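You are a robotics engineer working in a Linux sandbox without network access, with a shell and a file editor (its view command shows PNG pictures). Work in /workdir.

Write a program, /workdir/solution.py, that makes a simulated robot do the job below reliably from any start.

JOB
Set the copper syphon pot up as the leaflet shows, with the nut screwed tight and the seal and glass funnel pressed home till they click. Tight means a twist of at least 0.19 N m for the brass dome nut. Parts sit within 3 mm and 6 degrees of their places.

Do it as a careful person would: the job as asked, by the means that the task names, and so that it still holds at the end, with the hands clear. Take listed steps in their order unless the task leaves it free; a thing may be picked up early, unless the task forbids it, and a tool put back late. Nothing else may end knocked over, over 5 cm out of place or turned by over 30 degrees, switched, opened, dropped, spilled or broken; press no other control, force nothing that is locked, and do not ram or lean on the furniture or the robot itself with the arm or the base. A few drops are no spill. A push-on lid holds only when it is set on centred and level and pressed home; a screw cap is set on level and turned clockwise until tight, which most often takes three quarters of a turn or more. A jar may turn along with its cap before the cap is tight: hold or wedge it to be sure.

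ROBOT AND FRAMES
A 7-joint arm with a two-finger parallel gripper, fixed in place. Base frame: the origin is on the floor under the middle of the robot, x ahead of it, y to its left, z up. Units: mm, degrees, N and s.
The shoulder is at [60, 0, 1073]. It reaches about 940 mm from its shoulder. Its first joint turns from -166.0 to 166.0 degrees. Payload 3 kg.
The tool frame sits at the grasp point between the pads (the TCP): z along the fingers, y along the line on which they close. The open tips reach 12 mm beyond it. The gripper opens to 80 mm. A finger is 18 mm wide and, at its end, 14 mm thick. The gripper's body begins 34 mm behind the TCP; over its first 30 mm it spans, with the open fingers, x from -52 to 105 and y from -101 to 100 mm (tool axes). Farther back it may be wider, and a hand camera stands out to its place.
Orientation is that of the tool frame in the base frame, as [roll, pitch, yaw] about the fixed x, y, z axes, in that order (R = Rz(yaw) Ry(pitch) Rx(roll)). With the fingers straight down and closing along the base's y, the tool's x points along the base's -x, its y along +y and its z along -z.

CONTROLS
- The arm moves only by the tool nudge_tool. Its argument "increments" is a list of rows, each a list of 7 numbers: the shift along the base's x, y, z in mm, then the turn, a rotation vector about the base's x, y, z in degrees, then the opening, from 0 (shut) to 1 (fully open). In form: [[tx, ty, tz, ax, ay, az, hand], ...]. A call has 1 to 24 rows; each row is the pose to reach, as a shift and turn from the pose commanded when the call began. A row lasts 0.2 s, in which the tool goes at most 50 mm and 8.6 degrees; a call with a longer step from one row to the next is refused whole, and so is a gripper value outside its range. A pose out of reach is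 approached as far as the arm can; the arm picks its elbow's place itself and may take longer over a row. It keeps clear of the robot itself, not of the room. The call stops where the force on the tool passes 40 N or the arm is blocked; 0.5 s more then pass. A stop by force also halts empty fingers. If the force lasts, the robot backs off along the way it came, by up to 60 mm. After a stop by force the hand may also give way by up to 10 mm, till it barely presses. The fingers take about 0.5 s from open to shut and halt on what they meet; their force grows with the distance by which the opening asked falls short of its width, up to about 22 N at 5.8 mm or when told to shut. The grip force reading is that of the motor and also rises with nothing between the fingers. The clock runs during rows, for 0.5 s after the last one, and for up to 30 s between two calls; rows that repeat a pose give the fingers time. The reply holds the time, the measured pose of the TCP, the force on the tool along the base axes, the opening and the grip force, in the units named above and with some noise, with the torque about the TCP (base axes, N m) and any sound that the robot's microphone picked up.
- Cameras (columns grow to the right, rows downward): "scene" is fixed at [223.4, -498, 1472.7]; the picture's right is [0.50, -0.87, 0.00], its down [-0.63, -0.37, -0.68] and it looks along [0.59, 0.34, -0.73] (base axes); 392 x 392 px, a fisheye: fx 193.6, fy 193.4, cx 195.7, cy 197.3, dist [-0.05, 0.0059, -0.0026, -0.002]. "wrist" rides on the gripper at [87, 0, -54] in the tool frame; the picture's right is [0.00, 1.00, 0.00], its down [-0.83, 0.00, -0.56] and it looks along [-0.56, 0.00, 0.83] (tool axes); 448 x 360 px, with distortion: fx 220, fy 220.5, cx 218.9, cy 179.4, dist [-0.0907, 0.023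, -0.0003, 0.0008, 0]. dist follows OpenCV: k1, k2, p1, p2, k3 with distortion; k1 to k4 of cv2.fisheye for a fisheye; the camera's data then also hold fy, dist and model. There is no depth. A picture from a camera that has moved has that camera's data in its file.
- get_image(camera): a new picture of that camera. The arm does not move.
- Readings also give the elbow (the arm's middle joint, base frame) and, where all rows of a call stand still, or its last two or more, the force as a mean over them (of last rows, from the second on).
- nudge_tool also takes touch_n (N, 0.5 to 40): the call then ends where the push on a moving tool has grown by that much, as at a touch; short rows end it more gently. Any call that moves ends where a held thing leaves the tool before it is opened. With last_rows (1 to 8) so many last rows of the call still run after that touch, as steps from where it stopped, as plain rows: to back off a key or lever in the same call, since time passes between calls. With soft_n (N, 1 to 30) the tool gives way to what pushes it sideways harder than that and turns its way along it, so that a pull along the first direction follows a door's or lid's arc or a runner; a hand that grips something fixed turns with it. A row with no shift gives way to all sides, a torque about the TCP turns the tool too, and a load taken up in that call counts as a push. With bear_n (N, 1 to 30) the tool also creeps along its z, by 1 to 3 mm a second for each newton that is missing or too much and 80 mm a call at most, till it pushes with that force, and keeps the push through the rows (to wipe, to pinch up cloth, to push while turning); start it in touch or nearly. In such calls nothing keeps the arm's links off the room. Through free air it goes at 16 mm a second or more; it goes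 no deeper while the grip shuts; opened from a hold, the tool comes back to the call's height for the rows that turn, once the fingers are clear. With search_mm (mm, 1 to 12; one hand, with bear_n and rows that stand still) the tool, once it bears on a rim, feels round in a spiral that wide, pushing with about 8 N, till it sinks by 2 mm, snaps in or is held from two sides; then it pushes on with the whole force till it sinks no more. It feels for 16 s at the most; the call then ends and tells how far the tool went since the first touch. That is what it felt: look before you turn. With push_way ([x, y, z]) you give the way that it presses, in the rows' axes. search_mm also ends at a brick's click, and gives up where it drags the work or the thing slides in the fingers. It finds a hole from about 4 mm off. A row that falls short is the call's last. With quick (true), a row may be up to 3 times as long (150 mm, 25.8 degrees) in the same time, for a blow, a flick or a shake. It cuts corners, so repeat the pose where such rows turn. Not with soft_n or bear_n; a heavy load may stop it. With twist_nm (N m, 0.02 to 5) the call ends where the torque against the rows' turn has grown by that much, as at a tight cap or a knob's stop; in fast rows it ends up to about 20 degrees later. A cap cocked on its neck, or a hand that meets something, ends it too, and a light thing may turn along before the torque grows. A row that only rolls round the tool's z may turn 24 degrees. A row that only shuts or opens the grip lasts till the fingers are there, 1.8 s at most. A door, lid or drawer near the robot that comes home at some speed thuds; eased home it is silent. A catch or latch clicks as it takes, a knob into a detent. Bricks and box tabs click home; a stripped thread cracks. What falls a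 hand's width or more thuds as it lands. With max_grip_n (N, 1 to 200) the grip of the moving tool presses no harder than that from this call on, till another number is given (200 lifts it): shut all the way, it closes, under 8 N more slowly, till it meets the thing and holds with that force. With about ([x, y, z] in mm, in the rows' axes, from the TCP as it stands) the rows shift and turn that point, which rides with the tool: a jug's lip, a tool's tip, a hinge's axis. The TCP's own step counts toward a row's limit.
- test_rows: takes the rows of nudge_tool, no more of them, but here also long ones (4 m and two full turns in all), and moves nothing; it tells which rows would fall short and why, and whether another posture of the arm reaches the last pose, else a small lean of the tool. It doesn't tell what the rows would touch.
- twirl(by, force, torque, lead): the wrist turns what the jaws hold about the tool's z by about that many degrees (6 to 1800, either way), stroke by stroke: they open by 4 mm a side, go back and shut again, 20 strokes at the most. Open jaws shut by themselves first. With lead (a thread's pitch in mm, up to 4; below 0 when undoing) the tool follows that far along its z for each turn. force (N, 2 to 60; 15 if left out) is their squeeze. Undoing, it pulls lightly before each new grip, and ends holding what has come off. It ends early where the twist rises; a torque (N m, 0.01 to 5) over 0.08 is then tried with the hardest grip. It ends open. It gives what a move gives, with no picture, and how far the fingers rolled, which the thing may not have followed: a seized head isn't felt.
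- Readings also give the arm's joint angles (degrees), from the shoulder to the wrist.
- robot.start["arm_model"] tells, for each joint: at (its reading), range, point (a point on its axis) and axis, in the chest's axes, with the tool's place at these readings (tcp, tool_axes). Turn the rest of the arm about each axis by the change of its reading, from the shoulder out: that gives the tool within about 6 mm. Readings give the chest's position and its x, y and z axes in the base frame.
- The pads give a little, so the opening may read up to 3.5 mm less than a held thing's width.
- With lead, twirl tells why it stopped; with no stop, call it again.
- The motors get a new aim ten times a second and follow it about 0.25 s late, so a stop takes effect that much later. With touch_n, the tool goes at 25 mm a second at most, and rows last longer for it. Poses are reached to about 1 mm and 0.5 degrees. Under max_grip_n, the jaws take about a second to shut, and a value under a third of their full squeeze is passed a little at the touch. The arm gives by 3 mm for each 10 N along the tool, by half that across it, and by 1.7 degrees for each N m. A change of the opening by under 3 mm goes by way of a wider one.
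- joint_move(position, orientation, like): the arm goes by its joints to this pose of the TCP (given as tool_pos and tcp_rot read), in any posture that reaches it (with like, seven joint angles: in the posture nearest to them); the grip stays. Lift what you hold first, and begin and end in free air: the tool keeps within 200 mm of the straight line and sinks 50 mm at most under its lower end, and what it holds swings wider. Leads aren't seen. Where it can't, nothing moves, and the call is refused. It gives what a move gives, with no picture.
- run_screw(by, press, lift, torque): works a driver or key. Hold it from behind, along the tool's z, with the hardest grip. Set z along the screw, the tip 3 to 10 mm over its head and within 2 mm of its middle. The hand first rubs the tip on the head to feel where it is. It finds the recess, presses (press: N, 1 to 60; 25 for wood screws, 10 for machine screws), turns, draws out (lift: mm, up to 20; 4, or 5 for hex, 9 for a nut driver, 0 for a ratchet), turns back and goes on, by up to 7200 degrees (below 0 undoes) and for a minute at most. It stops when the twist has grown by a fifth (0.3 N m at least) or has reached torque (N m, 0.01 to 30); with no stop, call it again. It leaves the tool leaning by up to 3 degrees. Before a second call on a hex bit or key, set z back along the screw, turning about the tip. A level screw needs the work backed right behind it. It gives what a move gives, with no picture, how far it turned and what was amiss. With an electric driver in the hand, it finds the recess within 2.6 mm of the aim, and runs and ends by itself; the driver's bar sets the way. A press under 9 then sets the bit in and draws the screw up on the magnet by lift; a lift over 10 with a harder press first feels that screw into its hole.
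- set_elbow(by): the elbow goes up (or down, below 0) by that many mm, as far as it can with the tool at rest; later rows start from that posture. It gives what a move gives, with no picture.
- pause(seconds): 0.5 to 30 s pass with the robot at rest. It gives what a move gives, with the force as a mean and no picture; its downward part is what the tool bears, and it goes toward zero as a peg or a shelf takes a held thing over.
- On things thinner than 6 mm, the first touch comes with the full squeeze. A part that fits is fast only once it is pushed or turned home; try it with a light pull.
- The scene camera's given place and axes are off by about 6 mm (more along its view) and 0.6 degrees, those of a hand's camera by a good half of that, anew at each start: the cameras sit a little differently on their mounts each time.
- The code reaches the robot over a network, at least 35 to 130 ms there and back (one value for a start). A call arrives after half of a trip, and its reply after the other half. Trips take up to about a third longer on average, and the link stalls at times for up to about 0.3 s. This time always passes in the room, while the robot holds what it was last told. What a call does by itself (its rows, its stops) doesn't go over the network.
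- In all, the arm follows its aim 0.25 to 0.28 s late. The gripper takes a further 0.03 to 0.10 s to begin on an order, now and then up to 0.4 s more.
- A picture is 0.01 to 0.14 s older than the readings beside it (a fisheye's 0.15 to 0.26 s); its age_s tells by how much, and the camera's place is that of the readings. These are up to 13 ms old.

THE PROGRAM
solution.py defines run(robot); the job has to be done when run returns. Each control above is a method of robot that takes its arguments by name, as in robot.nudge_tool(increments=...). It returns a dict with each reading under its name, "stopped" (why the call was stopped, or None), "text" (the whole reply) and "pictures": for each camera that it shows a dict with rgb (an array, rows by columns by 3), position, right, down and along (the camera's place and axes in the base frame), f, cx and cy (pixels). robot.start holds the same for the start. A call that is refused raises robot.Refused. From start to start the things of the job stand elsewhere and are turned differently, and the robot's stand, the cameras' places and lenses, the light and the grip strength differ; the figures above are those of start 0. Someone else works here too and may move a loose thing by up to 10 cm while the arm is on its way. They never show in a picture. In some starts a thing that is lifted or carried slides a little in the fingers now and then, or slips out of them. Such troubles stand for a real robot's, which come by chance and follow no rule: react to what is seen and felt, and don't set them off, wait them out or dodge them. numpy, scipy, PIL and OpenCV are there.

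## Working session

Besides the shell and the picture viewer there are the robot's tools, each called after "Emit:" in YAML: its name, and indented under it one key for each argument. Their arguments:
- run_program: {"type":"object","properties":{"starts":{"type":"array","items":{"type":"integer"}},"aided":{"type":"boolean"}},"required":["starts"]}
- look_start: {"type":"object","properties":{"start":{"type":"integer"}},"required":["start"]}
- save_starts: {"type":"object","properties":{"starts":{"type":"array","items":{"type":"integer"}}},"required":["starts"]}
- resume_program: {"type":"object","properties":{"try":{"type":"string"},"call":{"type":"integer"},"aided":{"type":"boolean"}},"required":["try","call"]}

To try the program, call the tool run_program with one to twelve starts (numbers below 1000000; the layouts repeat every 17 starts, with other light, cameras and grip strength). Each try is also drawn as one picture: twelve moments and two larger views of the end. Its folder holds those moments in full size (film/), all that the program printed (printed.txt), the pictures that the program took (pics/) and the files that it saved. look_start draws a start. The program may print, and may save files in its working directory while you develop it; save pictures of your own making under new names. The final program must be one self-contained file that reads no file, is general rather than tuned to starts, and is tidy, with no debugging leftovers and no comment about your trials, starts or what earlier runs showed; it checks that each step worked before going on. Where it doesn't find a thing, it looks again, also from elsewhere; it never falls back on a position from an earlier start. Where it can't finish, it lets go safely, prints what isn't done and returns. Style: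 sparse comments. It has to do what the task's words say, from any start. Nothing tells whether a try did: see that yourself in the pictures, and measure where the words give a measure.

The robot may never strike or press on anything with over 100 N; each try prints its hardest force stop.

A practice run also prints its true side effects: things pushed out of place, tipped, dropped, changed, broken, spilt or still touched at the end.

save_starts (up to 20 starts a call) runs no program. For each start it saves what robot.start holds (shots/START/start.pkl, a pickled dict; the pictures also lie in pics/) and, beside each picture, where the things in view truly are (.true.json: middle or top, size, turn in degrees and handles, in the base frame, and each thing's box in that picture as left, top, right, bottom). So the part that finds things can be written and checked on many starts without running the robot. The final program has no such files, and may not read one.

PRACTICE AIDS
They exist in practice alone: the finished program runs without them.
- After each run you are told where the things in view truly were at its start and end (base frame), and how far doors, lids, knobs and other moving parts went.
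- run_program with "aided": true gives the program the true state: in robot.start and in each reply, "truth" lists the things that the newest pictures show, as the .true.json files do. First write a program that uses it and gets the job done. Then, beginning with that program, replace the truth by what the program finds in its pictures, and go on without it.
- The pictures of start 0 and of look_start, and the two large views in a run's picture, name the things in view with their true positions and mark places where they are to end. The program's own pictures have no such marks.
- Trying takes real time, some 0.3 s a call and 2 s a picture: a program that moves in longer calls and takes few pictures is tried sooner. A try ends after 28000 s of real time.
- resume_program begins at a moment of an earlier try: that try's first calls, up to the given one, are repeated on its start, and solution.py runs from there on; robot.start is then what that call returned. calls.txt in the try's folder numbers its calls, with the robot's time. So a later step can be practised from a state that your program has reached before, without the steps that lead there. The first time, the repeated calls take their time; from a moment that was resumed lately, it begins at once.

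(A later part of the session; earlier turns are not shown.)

```bash
cd /workdir; cat src/20_parts.py src/30_vision.py src/40_body.py
```

```text
# ---------------------------------------------------------------- the parts

POST, HEARTH, TUBE = (-58, 0), (18, 0), (68, 36)
PLINTH, BOARD_TOP = 19.0, 19.0
FORK_OUTLINE = (arc(0, 0, 14, 40, 320, 15) + arc(76, 0, 33, 195.8, 318, 12) + [(93, -21)]
                + arc(76, 0, 23.5, -63, -297, 20) + [(93, 21)] + arc(76, 0, 33, 42, 164.2, 12))
PADDLE = [(-4.5, 84), (4.5, 84), (11, 104), (11, 132), (8, 138.5), (3, 140), (-3, 140), (-8, 138.5), (-11, 132), (-11, 104)]
POST_SOLID = Lathe([(0, 19), (15, 19), (15, 21), (10, 26), (8.5, 42), (9, 42), (12.5, 75), (13.5, 105), (12.5, 135), (9, 168),
                    (8, 168), (8, 186.5), (13, 186.5), (13, 190), (0, 190)], POST)
CRADLE_SOLID = Lathe([(8, 19), (12, 19), (12, 120), (8, 120)], (-40, 20))

SHAPES = {
    "stand": Shape(
        Prism([rounded(88, 58, 20), arc(*HEARTH, 29, 360, 10, 36)], 3, PLINTH),
        Lathe([(0, 3), (31, 3), (31, 15), (0, 15)], HEARTH),
        POST_SOLID,
        Prism([square(*POST, 6)], 190, 198.5),
        Lathe([(0, 198), (4, 198), (4, 208), (3, 209), (0, 209)], POST),
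        Lathe([(6, 19), (9, 19), (9, 61), (6, 61)], TUBE)),
    "board": Shape(Prism([rounded(115, 56, 8)], 0, BOARD_TOP), CRADLE_SOLID),
    "burner": Shape(Lathe([(0, 0), (28, 0), (28, 20), (24.4, 20), (24.4, 26.5), (22.5, 30), (18, 33), (13, 35), (11, 38),
                           (8.5, 38), (7, 36.5), (7, 18), (0, 18)])),
    "wick holder": Shape(Lathe([(0, 0), (6.5, 0), (6.5, 13), (11, 13), (11, 24), (5.2, 24), (5.2, 33.5), (3.5, 33.5),
                                (3.5, 39), (0, 39)])),
    "snuffer": Shape(Lathe([(0, 0), (10, 0), (10, 18), (9, 20.3), (6.5, 22), (3, 22.8), (0, 23)])),
    "windscreen": Shape(Lathe([(25.8, 0), (28.4, 0), (28.4, 54), (25.8, 54)])),
    "fork arm": Shape(Prism([FORK_OUTLINE, square(0, 0, 6.5)[::-1]], 0, 9)),
    "nut": Shape(Lathe([(0, 0), (12.8, 0), (12.8, 14), (11.8, 16.5), (9, 19.5), (4.5, 21.5), (0, 22)])),
    "globe": Shape(
        Lathe([(0, 0)] + arc(0, 39, 40, -75, 64, 14) + [(17.5, 93), (0, 93)], glass=True),
        Lathe([(16, 93), (22.5, 93), (22.5, 100), (28, 100), (28, 112), (16.5, 112)])),
    "seal": Shape(Lathe([(7, 0), (14, 0), (15.5, 10), (21, 10), (21, 20), (9.5, 20), (7, 17.5)])),
    "funnel": Shape(
        Lathe([(0, 0), (6.5, 0), (6.5, 98), (0, 98)], glass=True),
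        Lathe([(7, 98), (12, 98), (12, 107), (7, 107)]),
        Lathe([(7, 107), (12, 107), (22, 110), (30, 116), (34.5, 124), (36, 134), (36, 210), (33.5, 210), (33.5, 134),
               (32, 125), (28, 118), (21, 112.5), (7, 109)], glass=True)),
    "filter": Shape(Lathe([(0, 0), (3, 0), (3, 14), (19, 14), (19, 17.5), (2.2, 19), (2.2, 80), (6.5, 80), (6.5, 95), (0, 95)])),
    "lid": Shape(Lathe([(0, 0), (32, 0), (32, 5), (37.5, 5), (37.5, 7), (25, 11.5), (10, 14), (5, 14.5), (5, 17), (8, 17),
                        (8, 28), (0, 28)])),
    "stirrer": Shape(Lathe([(0, 0), (5, 0), (5, 85), (0, 85)]), Prism([PADDLE], -2, 2, axes=(0, 2, 1))),
}
ON_BOARD = {"wick holder": (-14, -34, 6), "globe": (60, -12, 12), "funnel": (-40, 20, 22), "filter": (-92, -28, 5),
            "stirrer": (14, 36, 3)}


# ---------------------------------------------------------------- vision

MOUNT = pose((86.8, 0, -54.1), np.array([[0, 1, 0], [-0.82681, 0, -0.56248], [-0.56248, 0, 0.82681]]).T)
FINGER = [(0, 12), (0, -6), (6, -8), (12, -20), (0, -26), (0, -36), (26, -36), (26, -23), (14, -4), (14, 12)]


def sample(image, uv):
    flat = uv.reshape(-1, 2).astype(np.float32)
    rows = -(-len(flat) // 4096)
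    grid = np.zeros((rows * 4096, 2), np.float32) if rows > 1 else np.zeros((max(1, len(flat)), 2), np.float32)
    grid[:len(flat)] = flat
    values = cv2.remap(image, grid.reshape(max(rows, 1), -1, 2), None, cv2.INTER_LINEAR)
    return values.reshape(len(grid), -1)[:len(flat)].reshape(*uv.shape[:-1], -1 if len(flat) else 3)


class View:
    """One hand-camera picture with its edge fields and the pose it was taken from."""

    def __init__(self, picture, tool, width, correction):
        self.rgb, self.tool, self.width = np.asarray(picture["rgb"]), tool, width
        self.focal = np.array([picture["f"], picture.get("fy", picture["f"])])
        self.centre = np.array([picture["cx"], picture["cy"]])
        self.dist = np.array(picture["dist"], float)
        axes = np.array([picture["right"], picture["down"], picture["along"]]).T
        self.given = pose(picture["position"], Rotation.from_matrix(axes).as_matrix())
        self.image = cv2.GaussianBlur(self.rgb.astype(np.float32), (0, 0), 0.6)
        gx, gy = (cv2.Scharr(self.image, -1, *d, scale=1 / 32) for d in ((1, 0), (0, 1)))
        tensor = 0
        for weights in ((0.58, 0.58, 0.58), (1.4, -1.4, 0), (0.6, 0.6, -1.2)):
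            x, y = gx @ np.float32(weights), gy @ np.float32(weights)
            tensor = tensor + np.dstack([x * x - y * y, 2 * x * y, x * x + y * y])
        self.gx, self.gy = gx, gy
        self.floor = (2.5 + 0.045 * cv2.GaussianBlur(self.image.mean(2), (0, 0), 6)) ** 2
        self.tensor = tensor / self.floor[..., None]
        self.correct(correction)

    def correct(self, correction):
        self.camera = self.given @ correction
        self.eye = self.camera[:3, 3]
        self.free = np.ones(self.rgb.shape[:2], np.uint8)
        for side, k in itertools.product((1, -1), ((0, 1, 2, 8, 9), (2, 3, 7, 8), (3, 4, 5, 6, 7))):
            corners = [(x, side * (self.width / 2 + FINGER[i][0]), FINGER[i][1]) for i in k for x in (-10, 10)]
            cv2.fillConvexPoly(self.free, cv2.convexHull(self.project(apply(self.tool, corners)).round().astype(np.int32)), 0)
        self.free[int(self.project(apply(self.tool, [(20, -50, -36)]))[0, 1]):] = 0
        self.free = cv2.erode(self.free, np.ones((5, 5), np.uint8), borderValue=0)
        field = self.tensor[..., :2] / (self.tensor[..., 2:] + 1)
        self.field = np.dstack([field, np.ones_like(self.floor)]) * self.free[..., None]

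    def project(self, points):
        c = (points - self.eye) @ self.camera[:3, :3]
        depth = np.maximum(c[..., 2], 1e-3)
        x, y = np.clip(c[..., 0] / depth, -3, 3), np.clip(c[..., 1] / depth, -3, 3)
        k1, k2, p1, p2 = self.dist[:4]
        r2 = x * x + y * y
        gain = 1 + r2 * (k1 + r2 * k2)
        u = x * gain + 2 * p1 * x * y + p2 * (r2 + 2 * x * x)
        v = y * gain + 2 * p2 * x * y + p1 * (r2 + 2 * y * y)
        return np.stack([u, v], -1) * self.focal + self.centre

    def rays(self, uv):
        """Unit rays in the camera's own axes."""
        K = np.array([[self.focal[0], 0, self.centre[0]], [0, self.focal[1], self.centre[1]], [0, 0, 1]])
        flat = cv2.undistortPointsIter(np.array(uv, float).reshape(-1, 1, 2), K, self.dist, None, None, (3, 30, 1e-9))
        return unit(np.c_[flat[:, 0], np.ones(len(flat))])

    def sees(self, points):
        return sample(self.field, self.project(points))[..., 2] > 0.99

    def outline(self, shape, T, others=(), spacing=2.5):
        """The body's unhidden edge points, with their normals in the picture."""
        step = max(0.8, spacing * norm(apply(T, shape.middle) - self.eye) / self.focal[0])
        P, D = shape.edges(apply(inv(T), self.eye), step)
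        P, D = apply(T, P), D @ T[:3, :3].T
        for other, place in others:
            back = inv(place)
            keep = ~other.hides(apply(back, P), apply(back, self.eye), 0.3)
            P, D = P[keep], D[keep]
        along = self.project(P + 0.1 * D) - self.project(P)
        keep = norm(along) > 0.025 * self.focal[0] / norm(P - self.eye)
        return P[keep], unit(along[keep])[:, ::-1] * [1, -1]

    def agreement(self, uv, normals, blur=0):
        """Sum of edge agreement and count of free points, over the last but one axis of uv."""
        field = cv2.GaussianBlur(self.field, (0, 0), blur) if blur else self.field
        f, (x, y) = sample(field, uv), np.moveaxis(normals, -1, 0)
        return (f[..., 0] * (x * x - y * y) + f[..., 1] * 2 * x * y).sum(-1), f[..., 2].sum(-1)

    def nearest_edges(self, P, normals, reach):
        """For each point, the offset in pixels to the picture's edge along its normal, and a weight."""
        steps = np.arange(-reach - 0.5, reach + 0.6, 0.5)
        t = sample(self.tensor, self.project(P)[:, None] + steps[:, None] * normals[:, None])
        x, y = normals.T[:, :, None]
        aligned = t[..., 0] * (x * x - y * y) + t[..., 1] * 2 * x * y
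        power = np.sqrt(np.maximum(aligned + t[..., 2], 0) / 2)
        before, here, after = power[:, :-2], power[:, 1:-1], power[:, 2:]
        merit = (np.maximum(aligned, 0) / (t[..., 2] + 1))[:, 1:-1] * ((here >= before) & (here > after))
        best = (merit * (1 + here) ** 0.3 * np.exp(-(steps[1:-1] / reach) ** 2)).argmax(1)
        at = np.arange(len(P)), best
        fine = 0.25 * (after[at] - before[at]) / np.maximum(2 * here[at] - before[at] - after[at], 1e-6)
        return steps[1:-1][best] + np.clip(fine, -0.25, 0.25), merit[at]


def freedom(shift, turns, R=np.eye(3)):
    """Columns are the moves (shift, turn) that a fit may make, each as large as its likely error."""
    spread = np.array([*shift, *turns], float)
    return (np.kron(np.eye(2), R) * spread)[:, spread > 0]


def moved(T, move, pivot):
    R = turn(*move[3:])
    return pose(pivot + move[:3] + R @ (T[:3, 3] - pivot), R @ T[:3, :3])


def slopes(view, P, normals, pivot):
    """How far each edge point moves along its normal for each mm and degree of the body's motion."""
    uv = view.project(P)
    g = np.stack([((view.project(P + 0.05 * e) - uv) * normals).sum(1) / 0.05 for e in np.eye(3)], 1)
    return np.c_[g, np.radians(np.cross(P - pivot, g))]


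def refine(shape, T, views, moves, others=(), pivot=None, prior=None, reaches=(3, 2.5, 2, 1.5, 1.5)):
    """Fits a pose to the edges; returns it, the share of edge points that match, and their number."""
    prior = T if prior is None else prior
    pivot = shape.middle if pivot is None else pivot
    matched = total = 0
    for reach in reaches:
        centre, J, r, w = apply(T, pivot), [], [], []
        for view in views:
            P, normals = view.outline(shape, T, others)
            keep = view.sees(P)
            if keep.sum() > 4:
                offset, weight = view.nearest_edges(P[keep], normals[keep], reach)
                J.append(slopes(view, P[keep], normals[keep], centre) @ moves)
                r.append(offset)
                w.append(weight)
        if not J:
            return T, 0.0, 0
        J, r, w = np.vstack(J), np.concatenate(r), np.concatenate(w)
        gone = np.linalg.pinv(moves) @ np.r_[centre - apply(prior, pivot), rotvec(T[:3, :3] @ prior[:3, :3].T)]
        x = np.zeros(len(gone))
        for scale in (reach, reach / 2, reach / 3, reach / 3):
            weight = 0.5 * w / (1 + ((r - J @ x) / scale) ** 2)
            x = np.linalg.solve((J.T * weight) @ J + np.eye(len(x)), (J.T * weight) @ r - gone)
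        T = moved(T, moves @ x, centre)
        matched, total = (np.minimum(1, 2 * w) * np.exp(-(r - J @ x) ** 2)).sum(), len(r)
    return T, matched / total, total


# ---------------------------------------------------------------- the robot's body

PALM = [(20, -34), (-20, -34), (-21, -50), (-31, -92), (-31, -100), (-20, -126), (20, -126), (31, -100), (31, -92), (21, -50)]
HAND_SKIN = Shape(
    Prism([PALM], -102, 102, axes=(0, 2, 1)),
    Prism([[(-53, -40), (-53, -92), (-20, -92), (-20, -40)]], -21, 21, axes=(0, 2, 1)),
    Prism([[(99, -45), (74, -61), (90, -84), (114, -68)]], -21, 21, axes=(0, 2, 1)),
    Prism([[(90, -66), (28, -94), (28, -106), (90, -80)]], -8, 8, axes=(0, 2, 1)),
    Prism([[(-32, -90), (32, -90), (32, 0), (-32, 0)]], -170, -122),
    Lathe([(0, -200), (48, -200), (48, -118), (0, -118)])).skin
FINGER_SKIN = Prism([FINGER[::-1]], -9.5, 9.5, axes=(1, 2, 0)).skin(4)


def aim(yaw, lean=0.0):
    """Hand orientation whose camera faces along yaw; a positive lean tips the fingers that way."""
    return turn(z=yaw) @ turn(y=-lean) @ np.diag([-1.0, 1.0, -1.0])


def hand_points(width):
    finger = FINGER_SKIN + [0, width / 2, 0]
    return np.vstack([finger, finger * [1, -1, 1], HAND_SKIN])


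class Chain:
    """The arm's kinematics."""

    def __init__(self, start):
        model, chest = start["arm_model"], pose(start["chest position"], np.array(start["chest axes"]).T)
        self.zero, self.range = np.array(model["at"]), np.array(model["range"])
        self.points, self.axes = apply(chest, model["point"]), unit(model["axis"]) @ chest[:3, :3].T
        self.tool = chest @ pose(model["tcp"], Rotation.from_matrix(np.array(model["tool_axes"]).T).as_matrix())
        self.shoulder = self.points[0]

    def forward(self, q):
        T, points, axes = np.eye(4), [], []
        for point, axis, angle in zip(self.points, self.axes, np.radians(q - self.zero)):
            points.append(T[:3, :3] @ point + T[:3, 3])
            axes.append(T[:3, :3] @ axis)
            R = cv2.Rodrigues(axis * angle)[0]
            T = T @ pose(point - R @ point, R)
        return T @ self.tool, np.array(points), np.array(axes)

    def stretch(self, T):
        """How far the wrist is from the shoulder with the tool at T."""
        d = apply(T, (0, 0, -207)) - self.shoulder
        along = d @ T[:3, 2]
        return np.hypot(np.sqrt(d @ d - along ** 2) - 88, along)
```

```bash
cd /workdir; cat dev/load.py dev/lay.py dev/ba.py dev/base.py dev/kin.py dev/show.py
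```

```text
import glob, pickle, sys, time
for _f in sorted(glob.glob('/workdir/src/[1-8]*.py')): exec(compile(open(_f).read(),_f,'exec'))
def old_views(run):
    S=pickle.load(open(run+'/shots.pkl','rb')); x=np.load(run+'/cal.npy')
    C=pose(x[:3],turn(*x[3:]).T)
    return [View(s['pic'],pose(s['p'],s['R']),80,C) for s in S],S[-1]['truth']
def overlay(view,shape,T,others=(),size=420,label=''):
    P,n=view.outline(shape,T,others); k=view.sees(P); uv=view.project(P)
    if k.sum()<3: k[:]=True
    if len(uv)==0: uv=view.project(apply(T,shape.skin)); k=np.ones(len(uv),bool)
    lo,hi=uv[k].min(0),uv[k].max(0); c=(lo+hi)/2; h=max((hi-lo).max()/2+8,20); sc=size/(2*h)
    M=np.array([[-sc,0,size/2+sc*c[0]],[0,-sc,size/2+sc*c[1]]])
    im=cv2.warpAffine(view.rgb,M,(size,size),flags=cv2.INTER_CUBIC)
    for p,ok in zip(uv@M[:,:2].T+M[:,2],k): cv2.circle(im,tuple((np.clip(p,-999,9999)*16).round().astype(int).tolist()),16,(0,255,255) if ok else (255,0,255),-1,cv2.LINE_AA,4)
    cv2.putText(im,label,(3,14),0,.45,(0,0,0),3);cv2.putText(im,label,(3,14),0,.45,(255,255,0),1)
    return im
def sheet(ims,cols=4,f='/workdir/tmp/s.png'):
    ims=list(ims)
    while len(ims)%cols: ims.append(np.zeros_like(ims[0]))
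    cv2.imwrite(f,np.vstack([np.hstack(ims[i:i+cols]) for i in range(0,len(ims),cols)])[...,::-1])
KEY={'holder':'wick holder','arm':'fork arm'}
def true_pose(t):
    n=t['name'].split()[-1]; n=KEY.get(n,n)
    if n not in SHAPES: return n,None
    R=turn(z=t['yaw']); return n,pose(np.array(t['centre'])-R@SHAPES[n].middle,R)
def true_poses(ts):
    d={n:T for n,T in map(true_pose,ts) if T is not None}
    for t in ts:
        n,T=true_pose(t)
        if T is not None and t['tilt']<1: d[n][2,3]=t['foot_top_z'][0]
    return d
exec(open('/workdir/dev/load.py').read())
import json
def layout(s):
    t={x['name']:x for c in('wrist','scene') for x in json.load(open(f'shots/{s}/pics/000_{c}.true.json'))['things']}
    W=true_poses(t.values()); g=W['globe']; R=g[:3,:3]
    W['board']=pose(g[:3,3]-R@np.array(ON_BOARD['globe']),R)
    for k,v in ON_BOARD.items(): W[k]=W['board']@pose(v)
    W['stand']=pose((535,493,750),turn(z=-45)); return W
ch=Chain(pickle.load(open('shots/0/start.pkl','rb')))
def clear(T,w,W,skip):
    P=apply(T,hand_points(w)); best=(P[:,2].min()-750,'table')
    for k,X in W.items():
        Q=apply(inv(X),P if k!=skip else P[2*len(FINGER_SKIN):]); S=SHAPES[k]
        m=((Q>S.lo-30)&(Q<S.hi+30)).all(1)
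        if m.any(): best=min(best,(S.distance(Q[m]).min(),k))
    return best
if __name__=='__main__':
  for s in (0,4,6,10,14):
    W=layout(s); by=heading(W['board'][:3,0])+90; print(s,round(by))
    for gz,back,w in ((21,0,34),(21,4,34),(29,0,22),(29,4,22)):
        o=[]
        for lean in (-70,-65,-60,-55,-50,-45,-40,-30,-20,20,30,35,40,45,50):
            b=[]
            for y in range(-70,70,3):
                R=aim(by+y+(180 if lean<0 else 0),lean); T=pose(apply(W['wick holder'],(0,0,gz))-back*R[:,2],R)
                if ch.stretch(T)<712:
                    w2={k:v for k,v in W.items() if k!='board'}
                    b.append((*clear(T,w,w2,'wick holder'),y,clear(T,w,{'board':W['board']},'')[0]))
            if b: m=max(b); o.append(f"{lean}:{m[0]:.0f}({m[1][:3]},{m[2]},b{m[3]:.0f})")
        print(gz,back,' '.join(o))
import sys; sys.path.insert(0,'/workdir/dev')
from geo import *
from scipy.spatial.transform import Rotation as Rot
from scipy.optimize import least_squares
R0=np.array([[0,1,0],[-.8268,0,-.5625],[-.5625,0,.8268]]);T0=np.array([86.8,0,-54.1])
def feats(p):
    g=cv2.cvtColor(p['rgb'],cv2.COLOR_RGB2GRAY); g=cv2.resize(g,None,fx=2,fy=2,interpolation=cv2.INTER_CUBIC)
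    m=np.full(g.shape,255,np.uint8); m[470:,:300]=0; m[470:,580:]=0; m[670:]=0
    k,d=cv2.SIFT_create(contrastThreshold=0.02,enable_precise_upscale=True).detectAndCompute(g,m)
    return (np.array([a.pt for a in k])+.5)/2-.5,d
def matches(P):
    F=[feats(p) for p in P]; I=[];J=[];A=[];B=[]
    for i in range(len(P)):
        for j in range(i):
            mm=cv2.BFMatcher().knnMatch(F[i][1],F[j][1],k=2)
            mm=[a for a,b in mm if a.distance<.7*b.distance]
            if len(mm)<8: continue
            I+=[i]*len(mm);J+=[j]*len(mm);A+=list(rays(P[i],F[i][0][[m.queryIdx for m in mm]])@Rc(P[i]).T);B+=list(rays(P[j],F[j][0][[m.trainIdx for m in mm]])@Rc(P[j]).T)
    return [np.array(x) for x in (I,J,A,B)]
def corr(p,x):
    R=Rc(p); q=dict(p); q['position']=p['position']+R.T@x[:3]; R2=Rot.from_rotvec(x[3:6],degrees=True).as_matrix()@R
    q['right'],q['down'],q['along']=R2
    return q
def res(Q,M):
    I,J,A,B=M; R=np.array([Rc(q) for q in Q]); C=np.array([q['position'] for q in Q])
    da=np.einsum('ni,nij->nj',A,R[I]);db=np.einsum('ni,nij->nj',B,R[J]); t=C[J]-C[I]
    na,nb=np.cross(t,da),np.cross(t,db)
    return 220*(na*db).sum(1)/np.sqrt((na**2).sum(1)+(nb**2).sum(1))
def fit(P,M,n=6):
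    x=np.zeros(n)
    for sc in (3,1,.4):
        k=abs(res([corr(p,x) for p in P],M))<sc*4; M2=[m[k] for m in M]
        s=least_squares(lambda x:res([corr(p,x) for p in P],M2),x,loss='cauchy',f_scale=sc,diff_step=None); x=s.x
    r=s.fun; sd=np.sqrt(np.diag(np.linalg.inv(s.jac.T@s.jac)))*.3
    print(x.round(2),sd.round(2),len(r),np.median(abs(r)).round(3))
    return x
def calibrated(run):
    import os
    S=pickle.load(open(run+'/shots.pkl','rb')); f=run+'/cal.npy'
    if not os.path.exists(f):
        P=[s['pic'] for s in S]; np.save(f,fit(P,matches(P)))
    x=np.load(f)
    for s in S: s['pic']=corr(s['pic'],x)
    return S
if __name__=='__main__':
    S=pickle.load(open(sys.argv[1]+'/shots.pkl','rb')); P=[s['pic'] for s in S]
    M=matches(P)
    x=fit(P,M); np.save(sys.argv[1]+'/cal.npy',x)
    P2=[];P3=[]
    for s in S:
        q=dict(s['pic']); q['position']=s['p']+s['R']@T0; P3.append(dict(q)); q['right'],q['down'],q['along']=R0@s['R'].T; P2.append(q)
    fit(P2,M); fit(P3,M)
import numpy as np, cv2, pickle, json
from scipy.spatial.transform import Rotation as Rot

def rpy(r): return Rot.from_euler('xyz', r, degrees=True).as_matrix()
def Rz(a): return Rot.from_euler('z', a, degrees=True).as_matrix()
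def Ry(a): return Rot.from_euler('y', a, degrees=True).as_matrix()
DOWN = np.diag([-1., 1, -1])
def down(yaw, lean=0):
    return Rz(yaw) @ Ry(-lean) @ DOWN
def W(u,v,z): return np.array([(u+v)/2**.5,(u-v)/2**.5,z])

def box(x,y,z,st=8):
    g=np.meshgrid(*[np.linspace(a,b,max(2,int((b-a)/st)+2)) for a,b in (x,y,z)]); return np.stack(g,-1).reshape(-1,3)
HAND=np.vstack([box((-10,10),(38,56),(-10,12)),box((-10,10),(-56,-38),(-10,12)),box((-12,12),(40,80),(-34,-10)),box((-12,12),(-80,-40),(-34,-10)),
   box((-52,52),(-101,101),(-110,-34),12),box((52,115),(-50,50),(-90,-34),12),box((-60,60),(-60,60),(-260,-110),15)])
def clearance(p,R,things):
    P=HAND@R.T+p; d=P[:,2].min()-750
    for x,y,r,top in things:
        h=np.hypot(P[:,0]-x,P[:,1]-y)-r; v=P[:,2]-top
        d=min(d,(np.hypot(np.maximum(h,0),np.maximum(v,0))+np.minimum(np.maximum(h,v),0)).min())
    u=(P[:,0]+P[:,1])/2**.5; v=(P[:,0]-P[:,1])/2**.5
    m=(v>0)&(P[:,2]<1040)
    if m.any(): d=min(d,(((870+(P[m,2]-750)*0.57)-u[m])*0.87).min())
    return d

class Arm:
    def __init__(s, robot):
        s.r = robot; s.take(robot.start); s.open = min(1, s.last['width']/80); s.n=0; s.shots=[]; s.T={}
        s.truth(robot.start)
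    def truth(s,r):
        for t in r.get('truth') or []: s.T[t['name'].split()[-1]]=t
    def take(s, d):
        s.last = d; s.p = np.array(d['tool_pos'], float); s.R = rpy(d['tcp_rot']); return d
    def go(s, p, R=None, open=None, step=45, astep=8, hold=0, **kw):
        p = np.array(p, float); R = s.R if R is None else R
        if open is not None: s.open = open
        d = p - s.p; rv = Rot.from_matrix(R @ s.R.T).as_rotvec(degrees=True)
        n = max(1, int(np.ceil(max(np.linalg.norm(d)/step, np.linalg.norm(rv)/astep))))
        done = 0
        while done < n:
            m = min(24-hold, n-done)
            rows = [[*(d*k/n), *(rv*k/n), s.open] for k in range(1, m+1)]
            done += m
            if done == n: rows += [rows[-1]]*hold
            r = s.take(s.r.nudge_tool(increments=[[float(x) for x in w] for w in rows], **kw))
            if r['stopped']: print('STOP', r['stopped']); break
        return r
    def ok(s,p,R):
        d = p - s.p; rv = Rot.from_matrix(R @ s.R.T).as_rotvec(degrees=True)
        return s.r.test_rows(increments=[[*map(float,d),*map(float,rv),s.open]])
    def pic(s, name=None, cam='wrist'):
        r = s.r.get_image(camera=cam); p = r['pictures'][cam]; s.truth(r)
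        s.shots.append(dict(name=name, pic=p, p0=s.p.copy(), p=np.array(r.get('tool_pos',s.p)), R=rpy(r['tcp_rot']) if 'tcp_rot' in r else s.R.copy(), truth=dict(s.T), width=r.get('width'), q=r.get('joint angles')))
        return p
    def save(s): pickle.dump(s.shots, open('shots.pkl','wb'))
    def view(s, target, dist, yaw, lean, off=0):
        R = down(yaw, lean); b=np.radians(34.2-off)
        along = R @ np.array([-np.sin(b), 0, np.cos(b)]); cam = np.array(target) - dist*along
        return cam - R @ np.array([87, 0, -54.]), R
    def obstacles(s):
        o=[]
        for k,t in s.T.items():
            c=t['centre']
            if k=='stand':
                o+=[(*W(727,-26,0)[:2],16,960),(*W(762,98,0)[:2],10,815),(*W(727,-10,0)[:2],75,770),(*W(727,70,0)[:2],75,770)]
            elif k=='board': o.append((c[0],c[1],128,775))
            elif k!='leaflet': o.append((c[0],c[1],max(t['size'][:2])/2,t['foot_top_z'][1]))
        return o
import numpy as np, pickle
from scipy.spatial.transform import Rotation as Rot
class Kin:
    def __init__(s,start):
        m=start['arm_model']; A=np.array(start['chest axes']).T; c=np.array(start['chest position'])
        s.at=np.array(m['at']); s.rng=np.array(m['range']); s.pt=np.array(m['point'])@A.T+c
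        s.ax=np.array(m['axis'])@A.T; s.ax/=np.linalg.norm(s.ax,axis=1)[:,None]
        s.tcp=A@m['tcp']+c; s.R=Rot.from_matrix(A@np.array(m['tool_axes']).T).as_matrix()
    def fk(s,q):
        E=Rot.from_rotvec(s.ax*np.radians(q-s.at)[:,None]).as_matrix(); R=np.eye(3);t=np.zeros(3);P=[];A=[]
        for i in range(7):
            P.append(R@s.pt[i]+t);A.append(R@s.ax[i]); t=t+R@(s.pt[i]-E[i]@s.pt[i]); R=R@E[i]
        return R@s.tcp+t,R@s.R,np.array(P),np.array(A)
    def ik(s,p,R,q,n=60,margin=2):
        q=np.array(q,float)
        for _ in range(n):
            t,Q,P,A=s.fk(q); e=np.r_[p-t,200*Rot.from_matrix(R@Q.T).as_rotvec()]
            if np.linalg.norm(e)<.2: break
            J=np.vstack([np.cross(A,t-P).T,200*A.T])
            d=np.degrees(J.T@np.linalg.solve(J@J.T+100*np.eye(6),e)); d*=min(1,15/abs(d).max())
            q=np.clip(q+d,s.rng[:,0]+margin,s.rng[:,1]-margin)
        return q,np.linalg.norm(e)
if __name__=='__main__':
    import re
    st=pickle.load(open('/workdir/shots/0/start.pkl','rb')); k=Kin(st)
    for l in open('/workdir/runs/005_start0/printed.txt'):
        m=re.findall(r'\[([^\]]*,[^\]]*)\]',l)
        if len(m)==2 and 'truth' not in l:
            p,q=[np.array(eval(x)) for x in m]; print((k.fk(q)[0]-p).round(1),end=' ')
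    t,R,P,A=k.fk(np.zeros(7)); print();print(t.round(1),R.round(2),P.round(1),A.round(2),sep='\n')
import sys, pickle, cv2, numpy as np
run=sys.argv[1]; sc=float(sys.argv[2]); cols=int(sys.argv[3])
S=pickle.load(open(f'{run}/shots.pkl','rb'))
idx=[int(x) for x in sys.argv[4:]] or range(len(S))
ims=[]
for i in idx:
    im=cv2.resize(S[i]['pic']['rgb'][::-1,::-1],None,fx=sc,fy=sc,interpolation=cv2.INTER_CUBIC).copy()
    cv2.putText(im,f"{i} {S[i]['name'] or ''}",(5,15),0,0.5,(0,255,255),1); ims.append(im)
while len(ims)%cols: ims.append(np.zeros_like(ims[0]))
cv2.imwrite('/workdir/tmp/s.png',np.vstack([np.hstack(ims[i:i+cols]) for i in range(0,len(ims),cols)])[...,::-1])
```

View /workdir/start0/pics/000_scene.png

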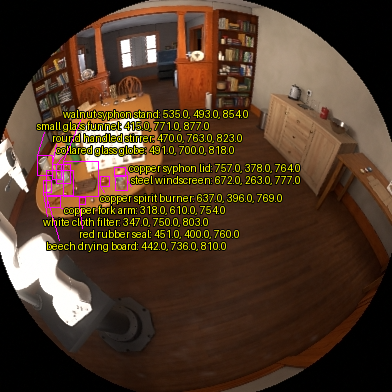

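```bash
cd /workdir; python dev/show.py runs/005_start0 0.9 5; ls tmp runs/003_start0 runs/004_start9; python - <<'E'
import json
for t in json.load(open('/workdir/shots/0/pics/000_scene.true.json'))['things']: print(t)
E
```

```text
runs/003_start0:
calls.txt
film
film.png
pics
printed.txt
shots.pkl
solution.py

runs/004_start9:
calls.txt
film
film.png
pics
printed.txt
shots.pkl
solution.py

tmp:
W5.pkl
a.py
s.png
s2.png
w0.png
w1.png
{'name': 'copper spirit burner', 'centre': [637.0, 396.0, 769.0], 'size': [56.0, 56.0, 38.0], 'yaw': -35.0, 'tilt': 0, 'foot_top_z': [750.0, 788.0], 'box': [100, 176, 109, 186]}
{'name': 'white wick holder', 'centre': [415.0, 712.0, 775.0], 'size': [22.0, 22.0, 39.0], 'yaw': -25.0, 'tilt': 0, 'foot_top_z': [756.0, 795.0]}
{'name': 'steel snuffer', 'centre': [492.0, 338.0, 761.0], 'size': [20.0, 20.0, 23.0], 'yaw': -68.0, 'tilt': 0, 'foot_top_z': [750.0, 773.0]}
{'name': 'steel windscreen', 'centre': [672.0, 263.0, 777.0], 'size': [57.0, 57.0, 54.0], 'yaw': -36.0, 'tilt': 0, 'foot_top_z': [750.0, 804.0], 'box': [115, 175, 127, 190]}
{'name': 'copper fork arm', 'centre': [318.0, 610.0, 754.0], 'size': [114.0, 66.0, 9.0], 'yaw': -32.0, 'tilt': 0, 'foot_top_z': [750.0, 759.0], 'box': [47, 196, 60, 207]}
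{'name': 'collared glass globe', 'centre': [491.0, 700.0, 818.0], 'size': [80.0, 80.0, 112.0], 'yaw': -25.0, 'tilt': 0, 'foot_top_z': [762.0, 874.0], 'box': [56, 164, 70, 183]}
{'name': 'white cloth filter', 'centre': [347.0, 750.0, 803.0], 'size': [38.0, 38.0, 95.0], 'yaw': -25.0, 'tilt': 0, 'foot_top_z': [755.0, 850.0], 'box': [43, 180, 51, 192]}
{'name': 'copper syphon lid', 'centre': [757.0, 378.0, 764.0], 'size': [75.0, 75.0, 28.0], 'yaw': -56.0, 'tilt': 0, 'foot_top_z': [750.0, 778.0], 'box': [114, 167, 125, 176]}
{'name': 'round handled stirrer', 'centre': [470.0, 763.0, 823.0], 'size': [22.0, 10.0, 140.0], 'yaw': -25.0, 'tilt': 0, 'foot_top_z': [753.0, 893.0], 'box': [52, 164, 61, 179]}
{'name': 'brass dome nut', 'centre': [420.0, 578.0, 761.0], 'size': [26.0, 26.0, 22.0], 'yaw': -54.0, 'tilt': 0, 'foot_top_z': [750.0, 772.0]}
{'name': 'red rubber seal', 'centre': [451.0, 400.0, 760.0], 'size': [42.0, 42.0, 20.0], 'yaw': -37.0, 'tilt': 0, 'foot_top_z': [750.0, 770.0], 'box': [79, 197, 85, 204]}
{'name': 'small glass funnel', 'centre': [415.0, 771.0, 877.0], 'size': [72.0, 72.0, 210.0], 'yaw': -25.0, 'tilt': 0, 'foot_top_z': [772.0, 982.0], 'box': [37, 155, 52, 175]}
{'name': 'walnut syphon stand', 'centre': [535.0, 493.0, 854.0], 'size': [176.0, 116.0, 209.0], 'yaw': -45.0, 'tilt': 0, 'foot_top_z': [750.0, 959.0], 'box': [63, 161, 98, 196]}
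{'name': 'beech drying board', 'centre': [442.0, 736.0, 810.0], 'size': [230.0, 112.0, 120.0], 'yaw': -25.0, 'tilt': 0, 'foot_top_z': [750.0, 870.0], 'box': [46, 170, 73, 195]}
```

View /workdir/tmp/s.png

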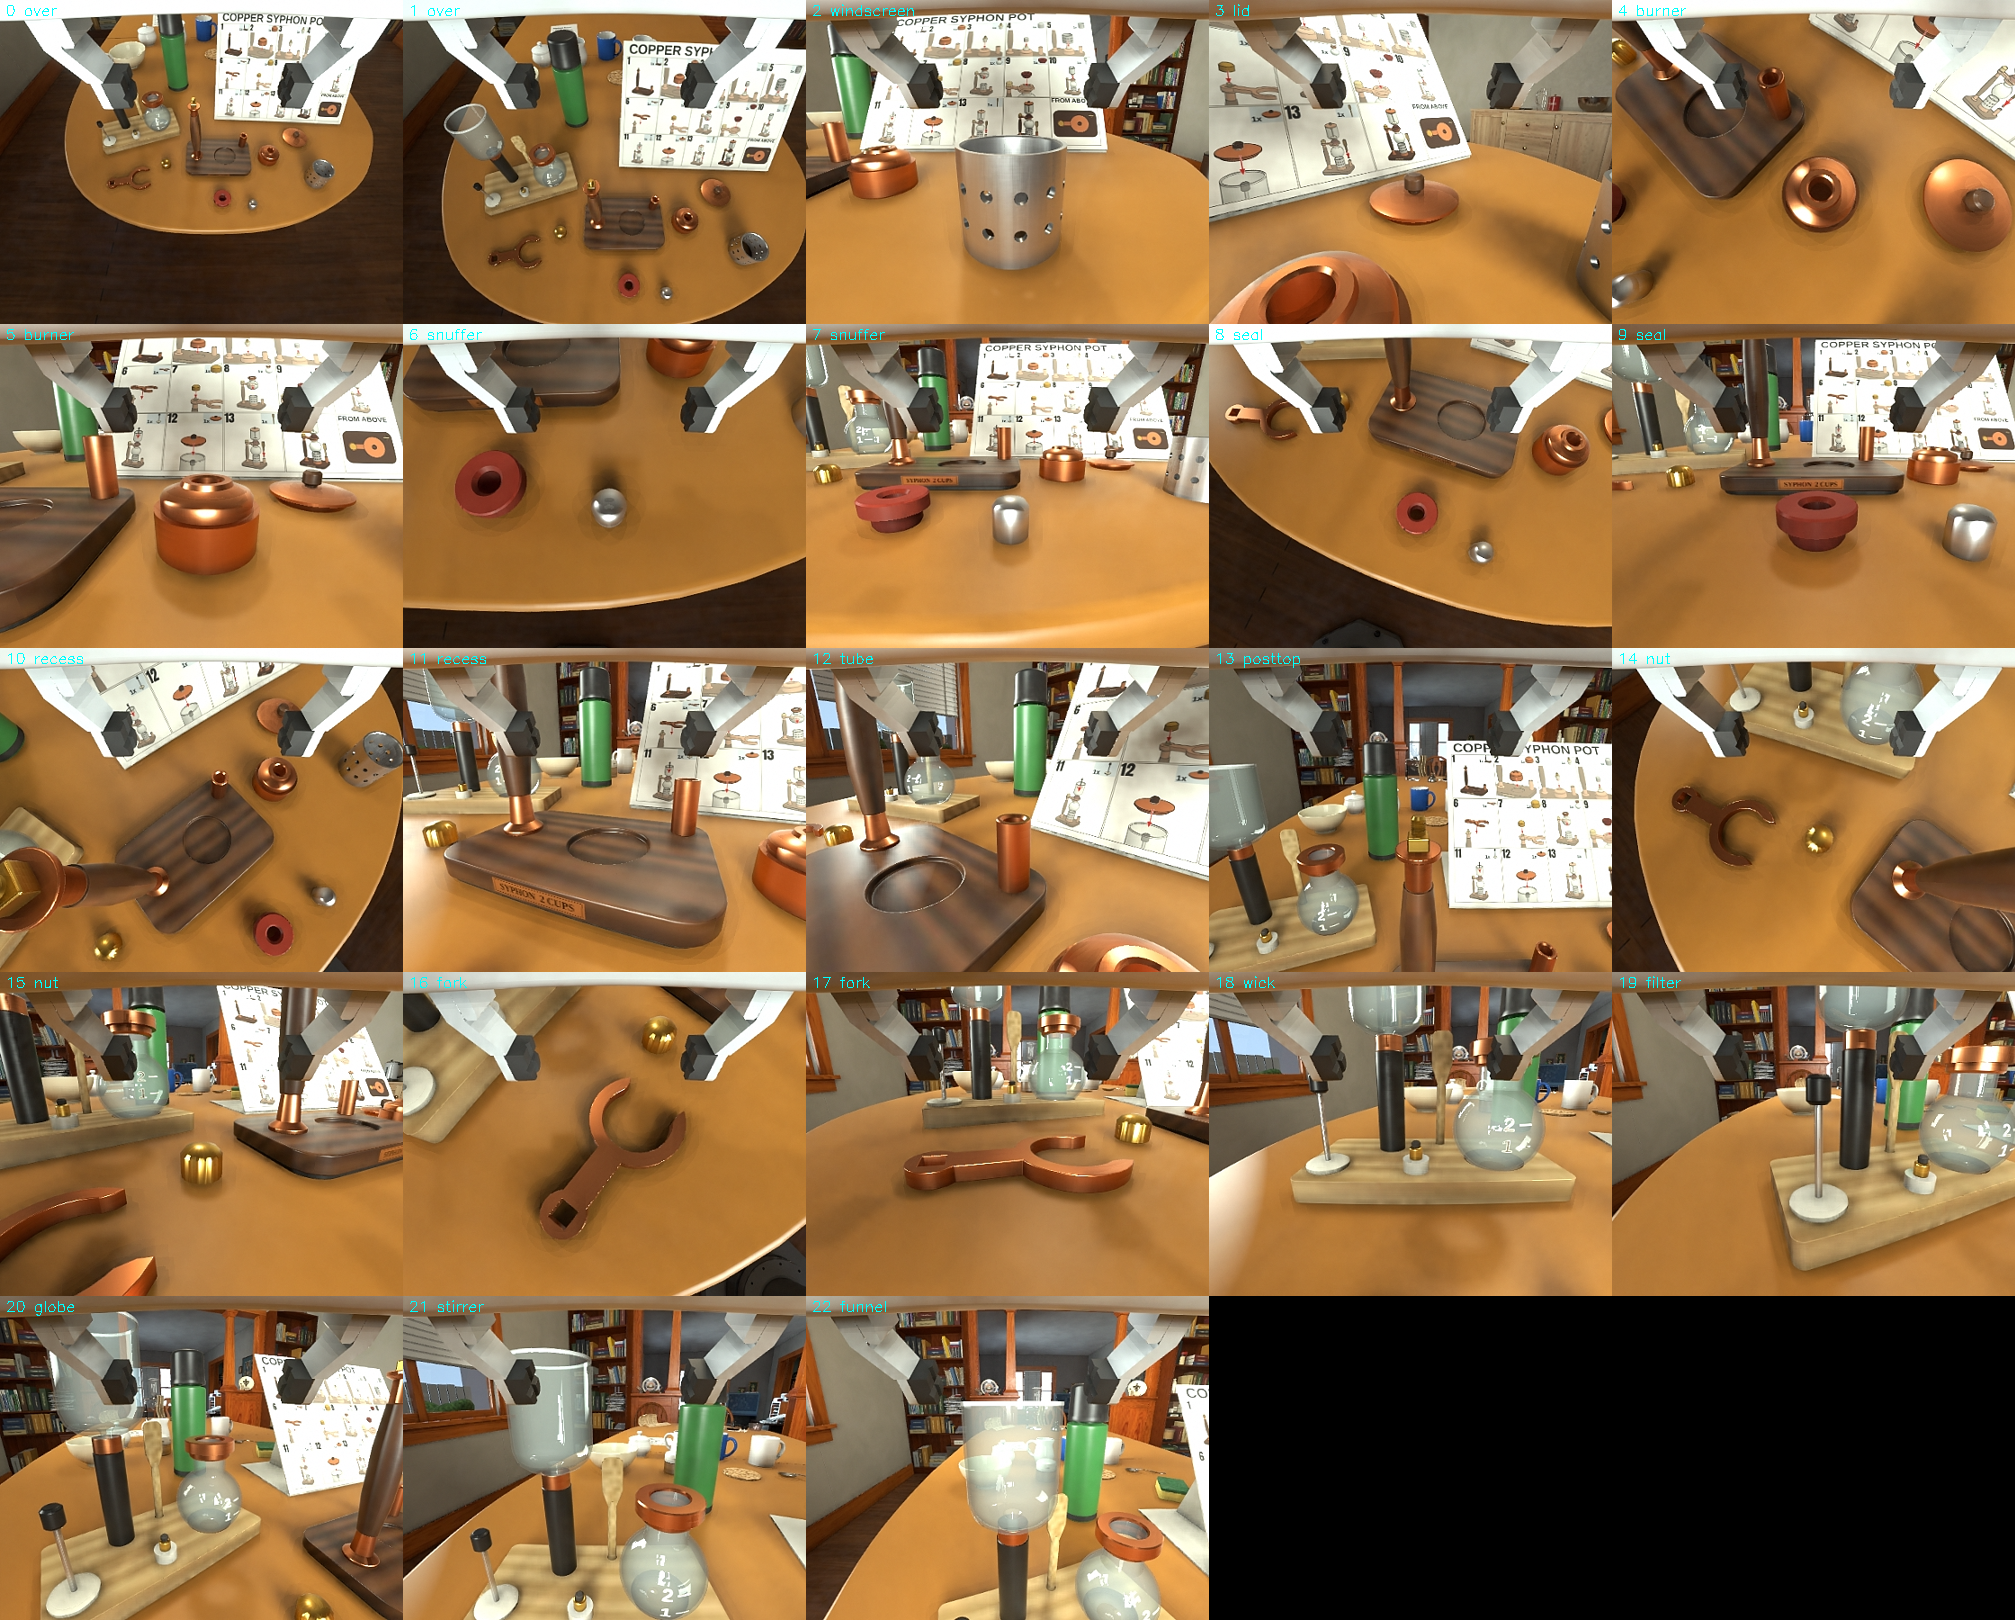

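```bash
cd /workdir; for r in 006_start12 007_start15 008_start15; do echo == $r; tail -n +75 runs/$r/solution.py | tail -32; cut -c1-260 runs/$r/printed.txt | head -40; done; python - <<'E'
import pickle
s=pickle.load(open('/workdir/shots/0/start.pkl','rb')); print(s['arm_model']); print(s.keys()); print(s['text'])
E
```

```text
== 006_start12
        R=down(yaw,lean)
        r=a.go(c+R[:,2]*40,R,open=o,hold=3); print(r['tool_pos'],r['tcp_rot'],r['joint angles'])
        a.pic('hand','scene'); a.pic('w')
    a.save()
[ 221.8  502.7 1312.1] [ 0.3085  0.4567 -0.8344]
[300.5, 588.7, 1088.7] [179.7, -0.2, -125.1] [51.5, 15.5, 18.2, 96.3, -4.8, 69.1, 15.9]
[300.4, 590.7, 1090.7] [-179.9, 0.2, -35.0] [42.8, 16.7, 28.4, 95.7, -8.2, 69.5, -71.9]
[319.1, 618.4, 1110.2] [-179.9, 60.0, -124.9] [133.3, 31.1, -82.7, 120.2, -62.0, -19.7, 86.5]
[290.8, 612.1, 1109.2] [-179.4, 60.1, -69.8] [10.4, 44.2, 63.8, 85.4, -163.5, -33.0, 110.6]
[327.6, 570.1, 1109.9] [179.8, 60.1, 144.7] [95.1, 28.4, -18.6, 84.5, -45.5, 95.7, 118.7]
[333.1, 567.3, 1129.8] [-159.5, 89.9, 165.3] [102.9, 37.7, -25.7, 83.5, -63.6, 106.9, 118.5]
[323.5, 573.6, 1130.6] [-83.7, 89.8, -144.1] [90.7, 72.1, -31.6, 26.4, -54.7, 137.4, 97.1]
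[312.0, 594.1, 1130.2] [24.6, 89.8, 22.4] [146.1, 47.0, -77.3, 110.9, -57.2, 54.4, 119.1]
== 007_start15
    for name,X,Y,Z,o,d in (('x-',al,None,y,1,0),('x-',al,None,y,0,0),('x+',-al,None,y,1,20),('y',None,al,y,1,40),('y',None,-al,y,1,40),('z',None,x,-al*0.8+y*0.6,1,0),('z',x,None,-al*0.8+y*0.6,1,0)):
        if X is None: X=np.cross(Y,Z)
        else: Y=np.cross(Z,X)
        R=np.c_[X,Y,Z]
        try:
            r=a.take(robot.joint_move(position=list(c+al*d+Z*50),orientation=list(Rot.from_matrix(R).as_euler('xyz',degrees=True))))
        except robot.Refused as e: print(name,e); continue
        r=a.go(a.p,open=o,hold=4); print(r['tool_pos'],r['tcp_rot'],r['joint angles'])
        a.pic(name,'scene'); a.pic('w')
    a.save()
[ 400.   503.  1471.9] [-0.0009  0.5015 -0.8651]
x- it found no way there; nothing moved
x- it found no way there; nothing moved
x+ it found no way there; nothing moved
y it found no way there; nothing moved
y it found no way there; nothing moved
z it found no way there; nothing moved
z it found no way there; nothing moved
== 008_start15
        r=a.go(c+([0,60,0] if lean>100 else 0),R,open=o,hold=4); print(r['tool_pos'],r['tcp_rot'],r['joint angles'])
        a.pic({0:'x',-90:'y',-180:'x'}[roll] if lean<100 else 'z','scene'); a.pic('w')
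    a.save()
[400.0, 600.7, 1270.9] [-177.1, 89.9, -112.0] [-36.9, -44.9, 81.7, 111.9, 149.4, 34.5, -107.2]
[399.8, 599.8, 1269.6] [163.3, 89.9, -131.6] [-36.7, -45.0, 81.6, 112.2, 149.6, 34.6, -107.4]
[400.1, 599.8, 1270.1] [-89.8, 0.1, -24.8] [-38.5, -54.5, 79.2, 113.5, 150.2, 39.4, -188.5]
[399.8, 599.3, 1270.3] [-89.7, -20.2, -24.9] [-38.8, -55.9, 78.8, 113.8, 150.5, 40.0, -207.7]
[399.8, 599.4, 1270.3] [-89.7, -20.1, -24.9] [-38.7, -55.9, 78.8, 113.8, 150.5, 40.0, -207.6]
[399.6, 600.5, 1270.2] [-89.2, -19.9, -25.0] [-38.9, -56.1, 79.0, 113.7, 151.3, 40.1, -207.9]
{'at': [73.32, -2.63, 0.12, 126.0, 0.0, 56.63, 73.44], 'range': [[-164.0, 164.0], [-99.0, 99.0], [-164.0, 164.0], [6.0, 174.0], [-164.0, 164.0], [-33.0, 179.0], [-209.0, 119.0]], 'point': [[60.0, 0.0, 0.0], [60.0, 0.0, 0.0], [55.8, -13.9, 315.7], [79.3, 65.1, 319.5], [183.7, 416.0, 177.2], [183.7, 416.0, 177.2], [208.8, 500.3, 70.2]], 'axis': [[0.0, 0.0, 1.0], [-0.9579, 0.287, 0.0], [-0.0132, -0.044, 0.9989], [-0.9585, 0.285, -0.0001], [0.2381, 0.8005, -0.55], [-0.9585, 0.2851, -0.0001], [0.0001, 0.0001, -1.0]], 'slides': [False, False, False, False, False, False, False], 'tcp': [208.8, 500.3, -29.8], 'tool_axes': [[-1.0, 0.0, -0.0001], [0.0, 1.0, 0.0001], [0.0001, 0.0001, -1.0]]}
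dict_keys(['stopped', 'text', 'time_s', 'tool_pos', 'tcp_rot', 'wrist_force', 'moment', 'width', 'grip_force', 'joint angles', 'elbow', 'chest position', 'chest axes', 'pictures', 'arm_model'])
time_s: 0.0
tool_pos: [208.8, 500.3, 1043.2]
tcp_rot: [180.0, 0.0, -180.0]
wrist_force: [0.6, -0.4, 0.8]
moment: [0.01, 0.01, 0.01]
width: 80.1
grip_force: 0.1
joint angles: [73.3, -2.6, 0.1, 126.0, 0.0, 56.6, 73.4]
elbow: [80.5, 65.3, 1387.7]
chest position: [-0.1, -0.0, 1072.8]
chest axes: [[1.0, 0.0, 0.0], [0.0, 1.0, 0.0], [0.0, 0.0, 1.0]]
```

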